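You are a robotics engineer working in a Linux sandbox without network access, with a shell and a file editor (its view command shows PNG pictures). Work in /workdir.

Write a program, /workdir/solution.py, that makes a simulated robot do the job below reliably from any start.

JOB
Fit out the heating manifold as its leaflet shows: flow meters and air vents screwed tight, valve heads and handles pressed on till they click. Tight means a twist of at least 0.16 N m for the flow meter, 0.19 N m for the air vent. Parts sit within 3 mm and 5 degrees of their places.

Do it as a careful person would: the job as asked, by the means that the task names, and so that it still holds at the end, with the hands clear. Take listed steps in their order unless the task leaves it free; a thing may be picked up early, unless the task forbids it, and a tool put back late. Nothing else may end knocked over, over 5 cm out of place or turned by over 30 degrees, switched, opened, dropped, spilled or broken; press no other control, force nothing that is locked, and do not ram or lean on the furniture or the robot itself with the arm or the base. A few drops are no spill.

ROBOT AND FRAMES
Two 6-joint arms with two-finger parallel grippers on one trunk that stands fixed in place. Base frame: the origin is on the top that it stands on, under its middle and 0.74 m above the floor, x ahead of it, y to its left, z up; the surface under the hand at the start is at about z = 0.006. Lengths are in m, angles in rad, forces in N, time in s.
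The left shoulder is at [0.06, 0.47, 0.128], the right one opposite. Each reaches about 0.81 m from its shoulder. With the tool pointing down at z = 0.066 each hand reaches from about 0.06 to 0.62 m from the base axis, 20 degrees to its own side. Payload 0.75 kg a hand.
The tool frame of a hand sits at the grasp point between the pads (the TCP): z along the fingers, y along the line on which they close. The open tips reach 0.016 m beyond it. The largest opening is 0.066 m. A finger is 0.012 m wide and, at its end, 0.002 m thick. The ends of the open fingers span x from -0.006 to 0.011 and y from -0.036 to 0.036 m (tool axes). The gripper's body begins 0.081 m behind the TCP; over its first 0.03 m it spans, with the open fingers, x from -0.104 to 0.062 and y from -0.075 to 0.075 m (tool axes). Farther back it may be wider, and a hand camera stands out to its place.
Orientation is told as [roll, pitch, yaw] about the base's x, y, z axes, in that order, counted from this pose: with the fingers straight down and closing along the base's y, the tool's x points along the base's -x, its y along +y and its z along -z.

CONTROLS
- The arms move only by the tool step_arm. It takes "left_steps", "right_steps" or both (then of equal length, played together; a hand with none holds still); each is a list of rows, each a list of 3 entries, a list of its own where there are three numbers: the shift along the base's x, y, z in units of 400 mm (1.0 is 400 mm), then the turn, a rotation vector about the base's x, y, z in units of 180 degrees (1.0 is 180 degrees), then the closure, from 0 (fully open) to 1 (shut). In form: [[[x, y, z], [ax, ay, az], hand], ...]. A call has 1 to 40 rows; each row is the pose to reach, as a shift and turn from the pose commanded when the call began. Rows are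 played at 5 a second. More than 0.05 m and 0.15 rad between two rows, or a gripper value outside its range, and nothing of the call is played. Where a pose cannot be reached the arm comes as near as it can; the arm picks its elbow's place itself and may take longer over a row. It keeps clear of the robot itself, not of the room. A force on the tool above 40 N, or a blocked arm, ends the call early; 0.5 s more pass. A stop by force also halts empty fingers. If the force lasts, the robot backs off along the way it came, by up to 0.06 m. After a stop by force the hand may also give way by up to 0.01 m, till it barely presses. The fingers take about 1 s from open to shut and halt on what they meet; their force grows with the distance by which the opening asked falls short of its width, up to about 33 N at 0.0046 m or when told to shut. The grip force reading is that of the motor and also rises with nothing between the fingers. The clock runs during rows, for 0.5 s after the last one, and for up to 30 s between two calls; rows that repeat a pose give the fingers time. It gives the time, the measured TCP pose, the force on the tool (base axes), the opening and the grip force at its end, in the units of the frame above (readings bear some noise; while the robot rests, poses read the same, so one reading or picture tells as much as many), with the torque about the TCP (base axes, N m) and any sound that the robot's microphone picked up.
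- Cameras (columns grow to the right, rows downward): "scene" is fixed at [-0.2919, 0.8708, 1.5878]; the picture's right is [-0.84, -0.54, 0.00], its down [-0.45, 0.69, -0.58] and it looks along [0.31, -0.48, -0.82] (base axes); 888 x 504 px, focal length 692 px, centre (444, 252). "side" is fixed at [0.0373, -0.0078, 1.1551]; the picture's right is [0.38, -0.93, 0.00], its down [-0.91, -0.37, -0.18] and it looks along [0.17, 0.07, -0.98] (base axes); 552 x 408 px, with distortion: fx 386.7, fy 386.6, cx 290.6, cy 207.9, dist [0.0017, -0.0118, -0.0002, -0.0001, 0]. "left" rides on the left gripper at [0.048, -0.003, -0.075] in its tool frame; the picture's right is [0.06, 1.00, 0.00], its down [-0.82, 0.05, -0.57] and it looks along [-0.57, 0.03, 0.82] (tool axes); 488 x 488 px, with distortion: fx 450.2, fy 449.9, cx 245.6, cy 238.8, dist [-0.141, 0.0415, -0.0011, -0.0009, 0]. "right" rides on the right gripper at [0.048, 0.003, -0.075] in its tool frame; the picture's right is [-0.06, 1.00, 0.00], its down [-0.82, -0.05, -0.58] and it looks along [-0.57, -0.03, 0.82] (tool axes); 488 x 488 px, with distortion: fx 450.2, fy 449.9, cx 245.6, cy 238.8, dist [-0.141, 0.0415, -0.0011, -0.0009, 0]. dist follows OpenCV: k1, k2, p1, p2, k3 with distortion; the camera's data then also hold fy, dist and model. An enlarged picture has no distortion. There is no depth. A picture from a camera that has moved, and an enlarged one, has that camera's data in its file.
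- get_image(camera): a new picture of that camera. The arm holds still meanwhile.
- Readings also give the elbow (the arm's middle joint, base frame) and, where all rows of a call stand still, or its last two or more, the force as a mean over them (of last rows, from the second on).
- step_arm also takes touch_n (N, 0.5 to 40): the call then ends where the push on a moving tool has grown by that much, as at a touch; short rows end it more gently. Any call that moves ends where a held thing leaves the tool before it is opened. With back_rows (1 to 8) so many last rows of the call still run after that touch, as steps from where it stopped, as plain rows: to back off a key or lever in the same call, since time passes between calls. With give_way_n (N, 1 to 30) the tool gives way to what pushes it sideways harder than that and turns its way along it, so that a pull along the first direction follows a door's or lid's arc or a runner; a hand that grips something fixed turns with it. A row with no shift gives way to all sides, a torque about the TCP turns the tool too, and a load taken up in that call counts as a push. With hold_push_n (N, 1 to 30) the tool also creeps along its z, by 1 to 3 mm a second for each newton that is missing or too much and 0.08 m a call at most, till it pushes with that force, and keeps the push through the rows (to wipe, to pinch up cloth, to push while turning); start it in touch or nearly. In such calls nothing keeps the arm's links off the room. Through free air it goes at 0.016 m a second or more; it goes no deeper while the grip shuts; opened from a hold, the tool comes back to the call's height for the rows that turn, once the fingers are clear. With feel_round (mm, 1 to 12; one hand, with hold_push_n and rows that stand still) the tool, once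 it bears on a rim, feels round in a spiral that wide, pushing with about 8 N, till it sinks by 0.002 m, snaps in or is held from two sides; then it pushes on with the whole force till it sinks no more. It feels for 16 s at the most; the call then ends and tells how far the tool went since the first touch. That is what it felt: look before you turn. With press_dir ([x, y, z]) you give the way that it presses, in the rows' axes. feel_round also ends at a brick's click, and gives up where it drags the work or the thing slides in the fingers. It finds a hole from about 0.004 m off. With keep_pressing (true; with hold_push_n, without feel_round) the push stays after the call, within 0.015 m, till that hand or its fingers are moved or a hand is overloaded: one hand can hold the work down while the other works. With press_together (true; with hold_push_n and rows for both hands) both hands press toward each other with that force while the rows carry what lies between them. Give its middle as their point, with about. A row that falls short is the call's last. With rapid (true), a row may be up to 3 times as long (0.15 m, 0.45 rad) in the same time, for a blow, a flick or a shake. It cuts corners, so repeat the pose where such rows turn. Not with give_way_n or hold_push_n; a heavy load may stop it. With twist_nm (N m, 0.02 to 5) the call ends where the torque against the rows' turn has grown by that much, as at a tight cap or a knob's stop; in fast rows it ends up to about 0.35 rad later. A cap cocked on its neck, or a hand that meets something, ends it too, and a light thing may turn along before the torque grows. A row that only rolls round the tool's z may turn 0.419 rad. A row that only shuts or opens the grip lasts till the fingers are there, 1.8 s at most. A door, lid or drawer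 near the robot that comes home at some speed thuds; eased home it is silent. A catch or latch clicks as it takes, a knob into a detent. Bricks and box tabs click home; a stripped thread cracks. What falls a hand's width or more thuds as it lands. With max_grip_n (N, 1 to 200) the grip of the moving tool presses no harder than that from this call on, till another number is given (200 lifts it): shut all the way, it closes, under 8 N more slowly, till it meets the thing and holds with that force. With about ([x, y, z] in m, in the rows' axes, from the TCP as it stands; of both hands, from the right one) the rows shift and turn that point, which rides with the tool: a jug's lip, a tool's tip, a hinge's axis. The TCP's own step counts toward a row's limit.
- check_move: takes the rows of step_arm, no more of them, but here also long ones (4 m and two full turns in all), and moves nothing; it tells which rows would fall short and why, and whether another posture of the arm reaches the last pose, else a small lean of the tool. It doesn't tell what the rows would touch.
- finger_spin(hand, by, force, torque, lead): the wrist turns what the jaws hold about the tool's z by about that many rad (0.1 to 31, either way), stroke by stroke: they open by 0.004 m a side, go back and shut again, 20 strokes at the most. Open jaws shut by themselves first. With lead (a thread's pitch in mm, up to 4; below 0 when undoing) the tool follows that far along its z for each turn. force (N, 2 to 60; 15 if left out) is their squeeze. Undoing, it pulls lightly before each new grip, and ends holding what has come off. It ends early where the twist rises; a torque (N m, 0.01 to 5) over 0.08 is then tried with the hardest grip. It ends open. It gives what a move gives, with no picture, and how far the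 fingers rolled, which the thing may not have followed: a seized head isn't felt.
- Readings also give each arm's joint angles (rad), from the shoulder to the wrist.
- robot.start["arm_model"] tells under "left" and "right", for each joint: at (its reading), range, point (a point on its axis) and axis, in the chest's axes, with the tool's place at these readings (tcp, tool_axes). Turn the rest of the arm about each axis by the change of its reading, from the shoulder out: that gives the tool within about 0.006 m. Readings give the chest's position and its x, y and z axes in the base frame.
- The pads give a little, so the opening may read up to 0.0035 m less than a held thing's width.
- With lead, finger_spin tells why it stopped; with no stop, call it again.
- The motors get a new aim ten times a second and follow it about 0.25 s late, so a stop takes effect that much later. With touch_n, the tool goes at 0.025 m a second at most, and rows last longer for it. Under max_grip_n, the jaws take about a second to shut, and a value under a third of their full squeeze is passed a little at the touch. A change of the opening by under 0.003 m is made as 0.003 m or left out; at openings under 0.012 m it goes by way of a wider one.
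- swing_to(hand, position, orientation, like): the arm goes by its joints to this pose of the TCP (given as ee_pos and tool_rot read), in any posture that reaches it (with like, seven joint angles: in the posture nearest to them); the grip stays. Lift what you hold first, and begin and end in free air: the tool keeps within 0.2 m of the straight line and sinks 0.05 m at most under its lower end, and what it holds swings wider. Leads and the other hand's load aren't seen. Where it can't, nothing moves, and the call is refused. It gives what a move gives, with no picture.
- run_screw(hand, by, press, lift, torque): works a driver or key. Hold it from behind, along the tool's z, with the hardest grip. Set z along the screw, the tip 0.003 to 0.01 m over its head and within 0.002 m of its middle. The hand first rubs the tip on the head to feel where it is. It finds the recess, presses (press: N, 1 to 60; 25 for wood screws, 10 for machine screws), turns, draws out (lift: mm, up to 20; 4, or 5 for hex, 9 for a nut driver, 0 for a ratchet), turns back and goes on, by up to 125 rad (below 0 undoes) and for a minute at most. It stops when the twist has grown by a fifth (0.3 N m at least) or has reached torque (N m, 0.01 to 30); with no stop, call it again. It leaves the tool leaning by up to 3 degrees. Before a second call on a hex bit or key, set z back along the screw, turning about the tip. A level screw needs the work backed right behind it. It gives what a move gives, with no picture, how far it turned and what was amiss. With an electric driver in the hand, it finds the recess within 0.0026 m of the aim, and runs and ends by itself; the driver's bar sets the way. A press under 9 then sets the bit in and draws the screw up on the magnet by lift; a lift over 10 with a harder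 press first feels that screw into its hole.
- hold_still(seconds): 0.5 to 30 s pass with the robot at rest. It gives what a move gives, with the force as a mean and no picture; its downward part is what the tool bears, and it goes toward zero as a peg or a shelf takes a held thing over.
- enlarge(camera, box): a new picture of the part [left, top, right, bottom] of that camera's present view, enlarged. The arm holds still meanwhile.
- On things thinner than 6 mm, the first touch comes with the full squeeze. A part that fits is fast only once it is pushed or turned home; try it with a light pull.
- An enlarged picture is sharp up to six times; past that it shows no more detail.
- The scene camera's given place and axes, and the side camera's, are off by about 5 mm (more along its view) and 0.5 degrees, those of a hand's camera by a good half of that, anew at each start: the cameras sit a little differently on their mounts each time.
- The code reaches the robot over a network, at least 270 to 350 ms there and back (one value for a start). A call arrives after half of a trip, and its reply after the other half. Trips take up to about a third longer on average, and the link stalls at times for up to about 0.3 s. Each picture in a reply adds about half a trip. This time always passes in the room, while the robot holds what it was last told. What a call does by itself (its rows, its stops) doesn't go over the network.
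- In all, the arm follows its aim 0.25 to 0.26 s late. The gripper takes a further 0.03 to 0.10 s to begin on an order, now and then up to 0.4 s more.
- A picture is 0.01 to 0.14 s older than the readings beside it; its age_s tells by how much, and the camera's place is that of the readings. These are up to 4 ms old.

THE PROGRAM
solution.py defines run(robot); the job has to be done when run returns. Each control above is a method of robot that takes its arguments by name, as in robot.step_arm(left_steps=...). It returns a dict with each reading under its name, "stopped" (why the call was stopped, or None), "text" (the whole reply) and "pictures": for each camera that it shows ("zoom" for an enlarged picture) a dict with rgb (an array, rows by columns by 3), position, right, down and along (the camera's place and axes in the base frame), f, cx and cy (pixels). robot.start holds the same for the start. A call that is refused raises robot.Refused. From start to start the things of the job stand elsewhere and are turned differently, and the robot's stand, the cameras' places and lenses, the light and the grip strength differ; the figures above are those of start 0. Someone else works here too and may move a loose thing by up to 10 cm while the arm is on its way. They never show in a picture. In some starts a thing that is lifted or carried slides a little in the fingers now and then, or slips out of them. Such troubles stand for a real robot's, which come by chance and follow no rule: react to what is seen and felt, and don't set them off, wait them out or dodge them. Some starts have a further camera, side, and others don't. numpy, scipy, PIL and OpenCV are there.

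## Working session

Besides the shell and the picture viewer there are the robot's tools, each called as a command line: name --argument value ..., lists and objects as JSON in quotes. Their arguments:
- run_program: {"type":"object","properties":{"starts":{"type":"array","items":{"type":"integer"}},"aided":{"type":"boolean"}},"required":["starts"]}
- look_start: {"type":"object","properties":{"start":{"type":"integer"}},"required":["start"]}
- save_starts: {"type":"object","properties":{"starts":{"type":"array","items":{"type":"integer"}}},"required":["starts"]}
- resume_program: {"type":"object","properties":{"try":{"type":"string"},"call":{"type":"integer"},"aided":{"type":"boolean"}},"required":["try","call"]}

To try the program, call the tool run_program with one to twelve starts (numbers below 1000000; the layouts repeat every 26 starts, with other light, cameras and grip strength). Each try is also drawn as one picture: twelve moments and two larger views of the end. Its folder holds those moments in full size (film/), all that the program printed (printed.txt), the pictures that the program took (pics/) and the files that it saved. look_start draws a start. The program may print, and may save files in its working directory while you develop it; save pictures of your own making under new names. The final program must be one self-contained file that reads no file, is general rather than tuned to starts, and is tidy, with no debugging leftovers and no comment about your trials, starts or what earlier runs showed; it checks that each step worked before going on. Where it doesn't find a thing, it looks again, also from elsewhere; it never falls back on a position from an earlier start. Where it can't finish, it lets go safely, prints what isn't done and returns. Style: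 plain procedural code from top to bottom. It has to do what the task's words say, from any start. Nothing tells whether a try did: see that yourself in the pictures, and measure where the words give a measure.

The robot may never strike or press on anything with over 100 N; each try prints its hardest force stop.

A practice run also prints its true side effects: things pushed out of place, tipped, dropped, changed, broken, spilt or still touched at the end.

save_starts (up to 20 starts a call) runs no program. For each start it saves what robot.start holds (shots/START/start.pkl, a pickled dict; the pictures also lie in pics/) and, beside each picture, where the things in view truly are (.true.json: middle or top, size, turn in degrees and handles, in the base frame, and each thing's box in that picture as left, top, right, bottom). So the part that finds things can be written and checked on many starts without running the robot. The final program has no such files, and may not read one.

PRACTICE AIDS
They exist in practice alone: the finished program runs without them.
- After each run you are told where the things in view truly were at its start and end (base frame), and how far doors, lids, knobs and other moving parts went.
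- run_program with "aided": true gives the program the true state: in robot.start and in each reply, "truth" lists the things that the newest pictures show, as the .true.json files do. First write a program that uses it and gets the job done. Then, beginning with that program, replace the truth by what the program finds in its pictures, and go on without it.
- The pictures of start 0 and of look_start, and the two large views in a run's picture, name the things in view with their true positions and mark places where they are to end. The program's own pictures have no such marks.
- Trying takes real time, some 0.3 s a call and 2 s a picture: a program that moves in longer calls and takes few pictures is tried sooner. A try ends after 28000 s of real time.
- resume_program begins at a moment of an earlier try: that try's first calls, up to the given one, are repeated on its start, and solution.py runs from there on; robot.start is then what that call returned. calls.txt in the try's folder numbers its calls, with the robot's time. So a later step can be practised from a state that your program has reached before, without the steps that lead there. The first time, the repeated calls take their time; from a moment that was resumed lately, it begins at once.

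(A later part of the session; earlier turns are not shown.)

```bash
cd /workdir && awk '{print $4}' runs/074_start6041/calls.txt | sort | uniq -c; echo; grep -n "swing_to" runs/074_start6041/calls.txt | awk '{printf "%s@%s ", $1,$2}'; echo; echo; awk '$2>1050 && $2<1420' runs/074_start6044/calls.txt | awk '{printf "%s:%d:%s ", $1,$2,substr($4,1,4)}'; echo; grep -n "swing_to" solution.py
```

```text
    157 get_image
    156 hold_still
   1044 step_arm
     47 swing_to

1:1@2.3 2:2@4.6 92:92@215.9 128:128@295.6 165:165@365.4 169:169@381.1 285:285@583.2 288:288@587.1 292:292@599.7 308:308@629.3 345:345@692.4 349:349@714.1 436:436@875.3 443:443@884.0 478:478@950.3 567:567@1119.9 604:604@1191.0 608:608@1207.9 808:808@1583.2 902:902@1768.7 906:906@1789.7 921:921@1818.5 964:964@1893.3 968:968@1906.2 982:982@1936.1 1012:1012@1995.7 1016:1016@2007.9 1032:1032@2037.3 1035:1035@2040.9 1038:1038@2044.7 1041:1041@2048.0 1079:1079@2122.6 1083:1083@2143.7 1101:1101@2176.0 1135:1135@2241.0 1167:1167@2305.6 1171:1171@2318.2 1190:1190@2349.2 1193:1193@2353.1 1236:1236@2451.2 1268:1268@2506.8 1272:1272@2516.8 1288:1288@2541.7 1330:1330@2638.7 1366:1366@2705.8 1370:1370@2718.7 1385:1385@2744.1 

526:1050:step 527:1053:step 528:1055:hold 529:1055:get_ 530:1065:step 531:1066:step 532:1067:hold 533:1068:get_ 534:1070:step 535:1072:step 536:1073:hold 537:1074:get_ 538:1075:step 539:1077:step 540:1078:step 541:1080:step 542:1081:swin 543:1082:hold 544:1083:get_ 545:1085:step 546:1087:step 547:1096:step 548:1097:step 549:1098:hold 550:1099:get_ 551:1101:step 552:1102:step 553:1103:step 554:1105:step 555:1108:step 556:1109:step 557:1111:step 558:1112:step 559:1113:step 560:1115:step 561:1117:step 562:1119:step 563:1122:step 564:1125:step 565:1127:step 566:1130:step 567:1132:step 568:1133:step 569:1135:step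 570:1137:step 571:1139:step 572:1141:step 573:1145:step 574:1147:step 575:1150:step 576:1151:step 577:1154:step 578:1156:step 579:1157:step 580:1158:step 581:1161:step 582:1165:step 583:1167:step 584:1168:step 585:1169:step 586:1171:step 587:1172:step 588:1174:step 589:1175:step 590:1176:step 591:1177:step 592:1179:step 593:1180:step 594:1181:step 595:1182:step 596:1184:step 597:1185:step 598:1187:step 599:1192:step 600:1194:step 601:1195:hold 602:1195:get_ 603:1197:step 604:1200:step 605:1201:step 606:1202:step 607:1204:step 608:1205:step 609:1206:step 610:1210:step 611:1211:hold 612:1212:get_ 613:1221:step 614:1223:step 615:1224:hold 616:1224:get_ 617:1226:step 618:1229:step 619:1230:hold 620:1230:get_ 621:1232:step 622:1233:step 623:1234:step 624:1235:step 625:1237:step 626:1238:step 627:1239:step 628:1241:step 629:1242:swin 630:1244:hold 631:1244:get_ 632:1259:step 633:1260:swin 634:1261:hold 635:1262:get_ 636:1264:step 637:1266:step 638:1275:step 639:1276:step 640:1278:step 641:1279:hold 642:1279:get_ 643:1281:step 644:1283:step 645:1284:step 646:1286:step 647:1287:step 648:1290:step 649:1291:step 650:1292:step 651:1294:step 652:1296:step 653:1298:step 654:1300:step 655:1302:step 656:1306:step 657:1308:step 658:1311:step 659:1313:step 660:1314:step 661:1316:step 662:1318:step 663:1320:step 664:1323:step 665:1326:step 666:1329:step 667:1330:step 668:1333:step 669:1334:step 670:1336:step 671:1339:step 672:1340:step 673:1341:step 674:1344:step 675:1347:step 676:1350:step 677:1351:step 678:1352:step 679:1353:step 680:1356:step 681:1357:step 682:1358:step 683:1360:step 684:1361:step 685:1362:step 686:1364:step 687:1365:step 688:1366:step 689:1368:step 690:1369:step 691:1370:step 692:1371:step 693:1372:step 694:1375:step 695:1378:step 696:1380:step 697:1382:hold 698:1382:get_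 699:1387:step 700:1393:step 701:1394:hold 702:1394:get_ 703:1398:step 704:1402:step 705:1403:hold 706:1404:get_ 707:1412:step 708:1414:step 709:1415:hold 710:1415:get_ 711:1418:step 712:1419:hold 713:1419:get_ 
587:    call("swing_to", hand=hand, position=arm.aim[:3, 3].tolist(), like=np.insert(joints, 2, 0).tolist(),
```

```bash
cd /workdir && cp solution.py tmp/final_checked.py && sed -n 684,700p runs/074_start6044/calls.txt | tr '\n' ';'; echo; sed -n '280,294p;432,445p' runs/074_start6041/calls.txt | tr '\n' ';'; sed -n 575,625p solution.py; cat > solution.py <<'E'
def run(robot):
    s = robot.start
    for k in ("t", "stopped", "left_ee_pos", "left_tool_rot", "left_wrist_force", "left_ft_torque", "left_grip_width", "left_finger_force",
              "right_ee_pos", "right_tool_rot", "right_wrist_force", "right_ft_torque", "right_grip_width", "right_finger_force"):
        print(k, s.get(k))
    print(s["text"][:500])
    robot.get_image(camera="left")
    robot.get_image(camera="right")
E
```

```text
684 1361.3 s step_arm;685 1362.6 s step_arm;686 1364.0 s step_arm;687 1365.4 s step_arm;688 1366.6 s step_arm;689 1368.0 s step_arm;690 1369.2 s step_arm;691 1370.3 s step_arm;692 1371.3 s step_arm;693 1372.6 s step_arm;694 1375.1 s step_arm;695 1378.8 s step_arm;696 1380.9 s step_arm;697 1382.2 s hold_still;698 1382.5 s get_image;699 1387.2 s step_arm;700 1393.1 s step_arm;
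280 577.4 s step_arm;281 578.5 s step_arm;282 579.5 s step_arm;283 580.8 s step_arm;284 582.1 s step_arm;285 583.2 s swing_to;286 584.2 s step_arm;287 586.1 s step_arm;288 587.1 s swing_to;289 588.4 s hold_still;290 588.8 s get_image;291 598.7 s step_arm;292 599.7 s swing_to;293 601.0 s hold_still;294 601.4 s get_image;432 869.8 s hold_still;433 870.2 s get_image;434 872.0 s step_arm;435 874.3 s step_arm;436 875.3 s swing_to;437 876.5 s step_arm;438 878.0 s step_arm;439 879.0 s step_arm;440 880.0 s step_arm;441 881.3 s step_arm;442 883.0 s step_arm;443 884.0 s swing_to;444 885.4 s step_arm;445 887.9 s step_arm;    return reply


def look(hand):
    """A view from the hand's camera, taken once the arm has come to rest."""
    call("hold_still", seconds=0.5)
    return hand_view(hand, call("get_image", camera=hand)["pictures"][hand], grip_width(hand))


def swing(hand, joints):
    arm = S.arms[hand]
    arm.aim = linkage(hand, joints - sag(hand, joints) + arm.trim)[0]
    call("swing_to", hand=hand, position=arm.aim[:3, 3].tolist(), like=np.insert(joints, 2, 0).tolist(),
         orientation=Rotation.from_matrix(arm.aim[:3, :3] @ DOWN).as_euler("xyz").tolist())


def relax(hand):
    """Aim the arm at where it is. After a stop or a push the robot does not tell its aim."""
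    try:
        swing(hand, joints_now(hand))
    except S.robot.Refused:
        S.arms[hand].trim = np.zeros(6)


def play(hand, aims, **options):
    """Send poses in the robot's own frame as rows; gives the reply."""
    arm = S.arms[hand]
    for first in range(0, len(aims), 40):
        batch = aims[first:first + 40]
        rows = [[((aim[:3, 3] - arm.aim[:3, 3]) / 0.4).tolist(),
                 (turn_of(aim[:3, :3] @ arm.aim[:3, :3].T) / np.pi).tolist(), arm.closure] for aim in batch]
        reply = call("step_arm", **{hand + "_steps": rows}, **options)
        arm.aim = batch[-1]
        if "out of reach" in reply["text"]:
            arm.barred.append(tool_now(hand))
        if reply["stopped"] or "hold_push_n" in options or "out of reach" in reply["text"]:
            relax(hand)
            break
    return reply


def follow(hand, path, stride=0.04, **options):
    """Move along a path of joint readings, allowing for sag and friction."""
    arm, path = S.arms[hand], np.array(path)
    last_step = path[-1] - path[-2]
    arm.way = np.where(np.abs(last_step) > 0.002, np.sign(last_step), arm.way)
    aims = np.vstack([solve_linkage(hand, arm.aim, bend_now(hand)),
                      path[1:] - sag(hand, path[1:]) + arm.trim + 0.6 * FRICTION * arm.way])
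    fine = linkage(hand, np.vstack([np.linspace(a, b, 2 + int(np.abs(b - a).max() / 0.004))[1:]
                                    for a, b in zip(aims, aims[1:])]))[0]
    fine = np.concatenate([arm.aim[None], fine])
```

resume_program --try "074_start6044" --call 693

```text
start 6044: the program ran to its end; ended at 1374 s after 2 calls; force stops 0; side effects: none; picture: runs/075_start6044/film.png
truly, at the start (base frame, m): flow meter middle [0.477, -0.058, 0.013], turned -75.0 degrees; flow meter middle [0.123, -0.104, 0.013], turned -129.0 degrees; flow meter middle [0.525, -0.322, 0.013], turned -110.0 degrees; flow meter middle [0.27, -0.367, 0.013], turned -44.0 degrees; air vent middle [0.138, -0.164, 0.016], turned 171.0 degrees; air vent middle [0.347, -0.073, 0.028], turned -143.0 degrees; valve head middle [0.12, 0.209, 0.02], turned 109.0 degrees; valve head middle [0.229, 0.141, 0.02], turned 143.0 degrees; valve head middle [0.221, 0.328, 0.02], turned 84.0 degrees; valve head middle [0.418, 0.251, 0.02], turned -158.0 degrees; valve handle middle [0.539, 0.31, 0.008], turned -119.0 degrees; valve handle middle [0.259, 0.22, 0.008], turned -155.0 degrees; manifold leaflet middle [0.621, 0.027, 0.133], turned -91.0 degrees
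truly, at the end (base frame, m): flow meter middle [0.39, -0.03, 0.123], turned -102.0 degrees; flow meter middle [0.39, 0.07, 0.123], turned 116.0 degrees; flow meter middle [0.39, -0.08, 0.123], turned -33.0 degrees; flow meter middle [0.39, 0.02, 0.123], turned -122.0 degrees; air vent middle [0.3, -0.14, 0.098], turned 85.0 degrees; air vent middle [0.39, -0.14, 0.132], turned 11.0 degrees; valve head middle [0.12, 0.209, 0.02], turned 109.0 degrees; valve head middle [0.229, 0.141, 0.02], turned 143.0 degrees; valve head middle [0.221, 0.328, 0.02], turned 84.0 degrees; valve head middle [0.418, 0.251, 0.02], turned -158.0 degrees; valve handle middle [0.539, 0.31, 0.008], turned -119.0 degrees; valve handle middle [0.259, 0.22, 0.008], turned -155.0 degrees; manifold leaflet middle [0.621, 0.027, 0.133], turned -91.0 degrees; consumer unit cover middle [0.355, -0.53, 0.013], turned -90.0 degrees
t 1372.6
stopped None
left_ee_pos [0.3037, 0.5464, 0.3552]
left_tool_rot [0.089, -0.276, -0.007]
left_wrist_force [-0.6, 0.1, -0.1]
left_ft_torque [-0.03, 0.01, -0.01]
left_grip_width 0.0654
left_finger_force 0.0
right_ee_pos [0.2979, -0.1398, 0.1197]
right_tool_rot [0.014, 0.014, 0.026]
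right_wrist_force [-0.8, -2.2, -0.4]
right_ft_torque [0.09, -0.01, 0.0]
right_grip_width 0.045
right_finger_force 0.0
t: 1372.6
left_ee_pos: [0.3037, 0.5464, 0.3552]
left_tool_rot: [0.089, -0.276, -0.007]
left_wrist_force: [-0.6, 0.1, -0.1]
left_mean force: [0.15, 0.15, 0.05]
left_ft_torque: [-0.03, 0.01, -0.01]
left_grip_width: 0.0654
left_finger_force: 0.0
left_joint angles: [-0.304, -0.445, 0.0, 1.597, -0.002, 1.702, -0.298]
left_elbow: [-0.0121, 0.4472, 0.4241]
right_ee_pos: [0.2979, -0.1398, 0.1197]
right_tool_rot: [0.014, 0.014, 0.026]
right_wrist_force: [-0.8, -2.2, -0.4]
right_mean force: [-0.9, -1.3, 0
```

resume_program --try "074_start6041" --call 287

```text
start 6041: the program ran to its end; ended at 587 s after 2 calls; force stops 0; side effects: mf meter2 is still touched; picture: runs/076_start6041/film.png
truly, at the start (base frame, m): flow meter middle [0.14, -0.157, 0.013], turned -72.0 degrees; flow meter middle [0.128, -0.01, 0.013], turned 121.0 degrees; flow meter middle [0.218, -0.079, 0.013], turned 94.0 degrees; flow meter middle [0.351, -0.355, 0.013], turned -117.0 degrees; air vent middle [0.249, -0.37, 0.016], turned -87.0 degrees; air vent middle [0.184, -0.244, 0.017], turned 62.0 degrees; valve head middle [0.471, 0.093, 0.02], turned -144.0 degrees; valve head middle [0.236, 0.089, 0.02], turned 94.0 degrees; valve head middle [0.044, 0.232, 0.02], turned 48.0 degrees; valve head middle [0.447, 0.227, 0.02], turned 79.0 degrees; valve handle middle [0.372, 0.407, 0.008], turned 44.0 degrees; valve handle middle [0.247, 0.008, 0.008], turned -98.0 degrees; manifold leaflet middle [0.618, 0.026, 0.133], turned -91.0 degrees; consumer unit cover middle [0.355, -0.53, 0.013], turned -90.0 degrees
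truly, at the end (base frame, m): flow meter middle [0.39, -0.08, 0.123], turned -52.0 degrees; flow meter middle [0.128, -0.01, 0.013], turned 121.0 degrees; flow meter middle [0.388, -0.032, 0.133], turned 39.0 degrees; flow meter middle [0.351, -0.355, 0.013], turned -117.0 degrees; air vent middle [0.249, -0.37, 0.016], turned -87.0 degrees; air vent middle [0.184, -0.244, 0.017], turned 62.0 degrees; valve head middle [0.471, 0.093, 0.02], turned -144.0 degrees; valve head middle [0.325, 0.274, 0.02], turned 120.0 degrees; valve head middle [0.044, 0.232, 0.02], turned 48.0 degrees; valve head middle [0.447, 0.227, 0.02], turned 79.0 degrees; valve handle middle [0.372, 0.407, 0.008], turned 44.0 degrees; valve handle middle [0.166, 0.212, 0.008], turned 120.0 degrees; manifold leaflet middle [0.618, 0.026, 0.133], turned -91.0 degrees; cable grommet middle [0.21, -0.58, 0.023], turned -90.0 degrees; consumer unit cover middle [0.355, -0.53, 0.013], turned -90.0 degrees; cable grommet middle [0.21, -0.64, 0.023], turned -90.0 degrees
t 586.1
stopped stopped in row 5 (left hand): the force on the tool changed by as much as was asked; the commanded pose now lies on the row's line, as far along as the tool got
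left_ee_pos [0.3928, -0.0295, 0.1409]
left_tool_rot [0.056, -1.366, -2.291]
left_wrist_force [-4.1, 3.0, -0.3]
left_ft_torque [-0.07, -0.06, 0.08]
left_grip_width 0.0241
left_finger_force 32.8
right_ee_pos [0.3009, -0.5447, 0.3562]
right_tool_rot [-0.087, -0.283, 0.014]
right_wrist_force [0.1, 0.4, 0.2]
right_ft_torque [0.02, 0.0, 0.01]
right_grip_width 0.0372
right_finger_force 0.1
t: 586.1
left_ee_pos: [0.3928, -0.0295, 0.1409]
left_tool_rot: [0.056, -1.366, -2.291]
left_wrist_force: [-4.1, 3.0, -0.3]
left_ft_torque: [-0.07, -0.06, 0.08]
left_grip_width: 0.0241
left_finger_force: 32.8
left_joint angles: [0.651, 0.949, 0.0, 0.867, 1.37, 1.532, -1.826]
left_elbow: [0.2819, 0.3011, 0.2539]
right_ee_pos: [0.3009, -0.5447, 0.3562]
right_tool_rot: [-0.087, -0.283, 0.014]
right_wrist_force: [0.1, 0.4, 0.2]
right_ft_torque: [0.02, 0.0, 0.01]
right_grip_width: 0.0372
right_finger_
```

resume_program --try "074_start6044" --call 692

```text
start 6044: the program ran to its end; ended at 1373 s after 2 calls; force stops 0; side effects: mf vent0 is still touched; picture: runs/077_start6044/film.png
truly, at the start (base frame, m): flow meter middle [0.477, -0.058, 0.013], turned -75.0 degrees; flow meter middle [0.123, -0.104, 0.013], turned -129.0 degrees; flow meter middle [0.525, -0.322, 0.013], turned -110.0 degrees; flow meter middle [0.27, -0.367, 0.013], turned -44.0 degrees; air vent middle [0.138, -0.164, 0.016], turned 171.0 degrees; air vent middle [0.347, -0.073, 0.028], turned -143.0 degrees; valve head middle [0.12, 0.209, 0.02], turned 109.0 degrees; valve head middle [0.229, 0.141, 0.02], turned 143.0 degrees; valve head middle [0.221, 0.328, 0.02], turned 84.0 degrees; valve head middle [0.418, 0.251, 0.02], turned -158.0 degrees; valve handle middle [0.539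, 0.31, 0.008], turned -119.0 degrees; valve handle middle [0.259, 0.22, 0.008], turned -155.0 degrees; manifold leaflet middle [0.621, 0.027, 0.133], turned -91.0 degrees
truly, at the end (base frame, m): flow meter middle [0.39, -0.03, 0.123], turned -102.0 degrees; flow meter middle [0.39, 0.07, 0.123], turned 116.0 degrees; flow meter middle [0.39, -0.08, 0.123], turned -33.0 degrees; flow meter middle [0.39, 0.02, 0.123], turned -122.0 degrees; air vent middle [0.3, -0.14, 0.098], turned 85.0 degrees; air vent middle [0.39, -0.14, 0.132], turned 11.0 degrees; valve head middle [0.12, 0.209, 0.02], turned 109.0 degrees; valve head middle [0.229, 0.141, 0.02], turned 143.0 degrees; valve head middle [0.221, 0.328, 0.02], turned 84.0 degrees; valve head middle [0.418, 0.251, 0.02], turned -158.0 degrees; valve handle middle [0.539, 0.31, 0.008], turned -119.0 degrees; valve handle middle [0.259, 0.22, 0.008], turned -155.0 degrees; manifold leaflet middle [0.621, 0.027, 0.133], turned -91.0 degrees; consumer unit cover middle [0.355, -0.53, 0.013], turned -90.0 degrees
t 1371.3
stopped None
left_ee_pos [0.3037, 0.5464, 0.3552]
left_tool_rot [0.089, -0.276, -0.007]
left_wrist_force [-0.6, 0.1, -0.1]
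left_ft_torque [0.02, 0.02, 0.01]
left_grip_width 0.0654
left_finger_force 0.1
right_ee_pos [0.298, -0.1387, 0.1199]
right_tool_rot [0.019, 0.012, 0.049]
right_wrist_force [1.3, 1.5, 1.7]
right_ft_torque [-0.01, 0.01, 0.61]
right_grip_width 0.0313
right_finger_force 32.6
t: 1371.3
left_ee_pos: [0.3037, 0.5464, 0.3552]
left_tool_rot: [0.089, -0.276, -0.007]
left_wrist_force: [-0.6, 0.1, -0.1]
left_ft_torque: [0.02, 0.02, 0.01]
left_grip_width: 0.0654
left_finger_force: 0.1
left_joint angles: [-0.304, -0.445, 0.0, 1.597, -0.002, 1.702, -0.298]
left_elbow: [-0.0119, 0.4469, 0.424]
right_ee_pos: [0.298, -0.1387, 0.1199]
right_tool_rot: [0.019, 0.012, 0.049]
right_wrist_force: [1.3, 1.5, 1.7]
right_ft_torque: [-0.01, 0.01, 0.61]
right_grip_width: 0.0313
right_finger_
```

resume_program --try "074_start6044" --call 691

```text
start 6044: the program ran to its end; ended at 1372 s after 2 calls; force stops 0; side effects: mf vent0 is still touched; picture: runs/078_start6044/film.png
truly, at the start (base frame, m): flow meter middle [0.477, -0.058, 0.013], turned -75.0 degrees; flow meter middle [0.123, -0.104, 0.013], turned -129.0 degrees; flow meter middle [0.525, -0.322, 0.013], turned -110.0 degrees; flow meter middle [0.27, -0.367, 0.013], turned -44.0 degrees; air vent middle [0.138, -0.164, 0.016], turned 171.0 degrees; air vent middle [0.347, -0.073, 0.028], turned -143.0 degrees; valve head middle [0.12, 0.209, 0.02], turned 109.0 degrees; valve head middle [0.229, 0.141, 0.02], turned 143.0 degrees; valve head middle [0.221, 0.328, 0.02], turned 84.0 degrees; valve head middle [0.418, 0.251, 0.02], turned -158.0 degrees; valve handle middle [0.539, 0.31, 0.008], turned -119.0 degrees; valve handle middle [0.259, 0.22, 0.008], turned -155.0 degrees; manifold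 leaflet middle [0.621, 0.027, 0.133], turned -91.0 degrees
truly, at the end (base frame, m): flow meter middle [0.39, -0.03, 0.123], turned -102.0 degrees; flow meter middle [0.39, 0.07, 0.123], turned 116.0 degrees; flow meter middle [0.39, -0.08, 0.123], turned -33.0 degrees; flow meter middle [0.39, 0.02, 0.123], turned -122.0 degrees; air vent middle [0.3, -0.14, 0.098], turned 91.0 degrees; air vent middle [0.39, -0.14, 0.132], turned 11.0 degrees; valve head middle [0.12, 0.209, 0.02], turned 109.0 degrees; valve head middle [0.229, 0.141, 0.02], turned 143.0 degrees; valve head middle [0.221, 0.328, 0.02], turned 84.0 degrees; valve head middle [0.418, 0.251, 0.02], turned -158.0 degrees; valve handle middle [0.539, 0.31, 0.008], turned -119.0 degrees; valve handle middle [0.259, 0.22, 0.008], turned -155.0 degrees; manifold leaflet middle [0.621, 0.027, 0.133], turned -91.0 degrees; consumer unit cover middle [0.355, -0.53, 0.013], turned -90.0 degrees
t 1370.3
stopped None
left_ee_pos [0.3037, 0.5464, 0.3552]
left_tool_rot [0.089, -0.276, -0.007]
left_wrist_force [-0.6, 0.1, -0.1]
left_ft_torque [0.02, 0.02, 0.01]
left_grip_width 0.0654
left_finger_force 0.1
right_ee_pos [0.2981, -0.1388, 0.1201]
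right_tool_rot [0.021, 0.007, 0.246]
right_wrist_force [2.5, 3.0, 3.6]
right_ft_torque [-0.01, 0.01, 0.27]
right_grip_width 0.031
right_finger_force 32.7
t: 1370.3
left_ee_pos: [0.3037, 0.5464, 0.3552]
left_tool_rot: [0.089, -0.276, -0.007]
left_wrist_force: [-0.6, 0.1, -0.1]
left_ft_torque: [0.02, 0.02, 0.01]
left_grip_width: 0.0654
left_finger_force: 0.1
left_joint angles: [-0.304, -0.445, 0.0, 1.597, -0.002, 1.702, -0.298]
left_elbow: [-0.0119, 0.4469, 0.424]
right_ee_pos: [0.2981, -0.1388, 0.1201]
right_tool_rot: [0.021, 0.007, 0.246]
right_wrist_force: [2.5, 3.0, 3.6]
right_ft_torque: [-0.01, 0.01, 0.27]
right_grip_width: 0.031
right_finger_
```

resume_program --try "074_start6041" --call 291

```text
start 6041: the program ran to its end; ended at 600 s after 2 calls; force stops 1, the hardest at 40 N; side effects: mf meter2 is still touched; picture: runs/079_start6041/film.png
truly, at the start (base frame, m): flow meter middle [0.14, -0.157, 0.013], turned -72.0 degrees; flow meter middle [0.128, -0.01, 0.013], turned 121.0 degrees; flow meter middle [0.218, -0.079, 0.013], turned 94.0 degrees; flow meter middle [0.351, -0.355, 0.013], turned -117.0 degrees; air vent middle [0.249, -0.37, 0.016], turned -87.0 degrees; air vent middle [0.184, -0.244, 0.017], turned 62.0 degrees; valve head middle [0.471, 0.093, 0.02], turned -144.0 degrees; valve head middle [0.236, 0.089, 0.02], turned 94.0 degrees; valve head middle [0.044, 0.232, 0.02], turned 48.0 degrees; valve head middle [0.447, 0.227, 0.02], turned 79.0 degrees; valve handle middle [0.372, 0.407, 0.008], turned 44.0 degrees; valve handle middle [0.247, 0.008, 0.008], turned -98.0 degrees; manifold leaflet middle [0.618, 0.026, 0.133], turned -91.0 degrees; consumer unit cover middle [0.355, -0.53,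 0.013], turned -90.0 degrees
truly, at the end (base frame, m): flow meter middle [0.39, -0.08, 0.123], turned -52.0 degrees; flow meter middle [0.128, -0.01, 0.013], turned 121.0 degrees; flow meter middle [0.39, -0.03, 0.129], turned 37.0 degrees; flow meter middle [0.351, -0.355, 0.013], turned -117.0 degrees; air vent middle [0.249, -0.37, 0.016], turned -87.0 degrees; air vent middle [0.184, -0.244, 0.017], turned 62.0 degrees; valve head middle [0.471, 0.093, 0.02], turned -144.0 degrees; valve head middle [0.325, 0.274, 0.02], turned 120.0 degrees; valve head middle [0.044, 0.232, 0.02], turned 48.0 degrees; valve head middle [0.447, 0.227, 0.02], turned 79.0 degrees; valve handle middle [0.372, 0.407, 0.008], turned 44.0 degrees; valve handle middle [0.166, 0.212, 0.008], turned 120.0 degrees; manifold leaflet middle [0.618, 0.026, 0.133], turned -91.0 degrees; cable grommet middle [0.21, -0.58, 0.023], turned -90.0 degrees; consumer unit cover middle [0.355, -0.53, 0.013], turned -90.0 degrees; cable grommet middle [0.21, -0.64, 0.023], turned -90.0 degrees
t 598.7
stopped stopped in row 3 (left hand): the force on the tool passed its limit at 40 N (the readings are from after the stop); the commanded pose is now the measured one
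left_ee_pos [0.3947, -0.0274, 0.1354]
left_tool_rot [0.25, -1.382, -2.447]
left_wrist_force [1.2, -3.0, -0.9]
left_ft_torque [0.13, 0.07, -0.04]
left_grip_width 0.0245
left_finger_force 32.6
right_ee_pos [0.3007, -0.5445, 0.3561]
right_tool_rot [-0.087, -0.283, 0.014]
right_wrist_force [0.7, 0.1, 0.6]
right_ft_torque [0.02, -0.04, -0.03]
right_grip_width 0.0372
right_finger_force 0.0
t: 598.7
left_ee_pos: [0.3947, -0.0274, 0.1354]
left_tool_rot: [0.25, -1.382, -2.447]
left_wrist_force: [1.2, -3.0, -0.9]
left_mean force: [1.94, -0.2, 5.33]
left_ft_torque: [0.13, 0.07, -0.04]
left_grip_width: 0.0245
left_finger_force: 32.6
left_joint angles: [0.644, 0.925, 0.0, 0.946, 1.401, 1.496, -1.911]
left_elbow: [0.2802, 0.3038, 0.2611]
right_ee_pos: [0.3007, -0.5445, 0.3561]
right_tool_rot: [-0.087, -0.283, 0.014]
right_wrist_force: [0.7, 0.1, 0.6]
right_mean force: [0.13, 0.06, 0.18]
r
```

```bash
cd /workdir && cp tmp/final_checked.py solution.py && cmp solution.py runs/074_start6036/solution.py && echo restored && python3 - <<'E'
import glob,re,numpy as np
for kind in ("flow meter","air vent"):
    v=[]
    for f in glob.glob('runs/*/printed.txt'):
        for m in re.finditer(r"One %s is tight at ([\d.]+)"%kind, open(f).read()):
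            v.append((float(m.group(1)),f.split('/')[1]))
    v.sort(); a=np.array([x for x,_ in v])
    print(kind,len(a),np.percentile(a,[0,50,90,99,100]),v[-8:])
E
grep -lis "crack" runs/*/log.txt | head; grep -his "crack" runs/*/log.txt | cut -c1-250 | head -5
```

```text
restored
flow meter 478 [0.26   0.28   0.31   0.3846 0.47  ] [(0.36, '048_start57'), (0.37, '044_start2002'), (0.38, '048_start4003'), (0.4, '046_start2004'), (0.42, '048_start59'), (0.44, '044_start2008'), (0.44, '048_start59'), (0.47, '047_start2004')]
air vent 217 [0.3    0.33   0.38   0.6424 0.71  ] [(0.49, '069_start6022'), (0.51, '046_start3000'), (0.51, '046_start3005'), (0.52, '052_start5003'), (0.55, '074_start6044'), (0.66, '048_start3001'), (0.67, '047_start3003'), (0.71, '069_start6016')]
```

```bash
cd /workdir && sed -n 1,30p solution.py; echo ...; sed -n '/^def run(robot)/,$p' solution.py; echo; grep -nE "^(import|from) " solution.py; grep -niE "trial|earlier|debug|todo|truth|aided|pickle|[^_a-z]open\(|np\.load|imwrite|start [0-9]" solution.py; python3 -m pyflakes solution.py 2>&1 | head; md5sum solution.py runs/074_start6047/solution.py
```

```text
"""Fit out the heating manifold: flow meters, air vents, valve heads, handles.

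The arms are first gauged on the manifold with their own cameras. Each part is then found by its tint and outline,
taken (and laid by for a second grip where the first does not suit its seat), set on its seat and screwed or pressed.

All places are reckoned in the manifold's frame (origin under the middle of its ports, x away from the robot,
y along the pipes toward the ball valves, z up).
"""
from itertools import product
from types import SimpleNamespace as Record

import cv2
import numpy as np
from scipy.optimize import least_squares
from scipy.spatial.transform import Rotation

HANDS = ("left", "right")
X, Y, Z = np.eye(3)
S = Record()  # what is known of the robot and the bench; filled in by run()


# ---------------------------------------------------------------- frames

def turn(vector):
    return Rotation.from_rotvec(vector).as_matrix()


def turn_of(matrix):
    return Rotation.from_matrix(matrix[..., :3, :3]).as_rotvec()

...
def run(robot):
    wake(robot)
    for stage in (fit_out, withdraw):
        try:
            stage()
        except robot.Refused as refusal:
            print("The robot refused a move:", refusal)
    for seat in S.seats:
        if seat.state != "fast":
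            print(f"Not done: one {seat.kind} is {'not fitted' if seat.state == 'empty' else 'still loose'}.")

9:from itertools import product
10:from types import SimpleNamespace as Record
12:import cv2
13:import numpy as np
14:from scipy.optimize import least_squares
15:from scipy.spatial.transform import Rotation
python3.13: No module named pyflakes
0e8d3eac0ab53c5976a97e03c28f6579  solution.py
0e8d3eac0ab53c5976a97e03c28f6579  runs/074_start6047/solution.py
```

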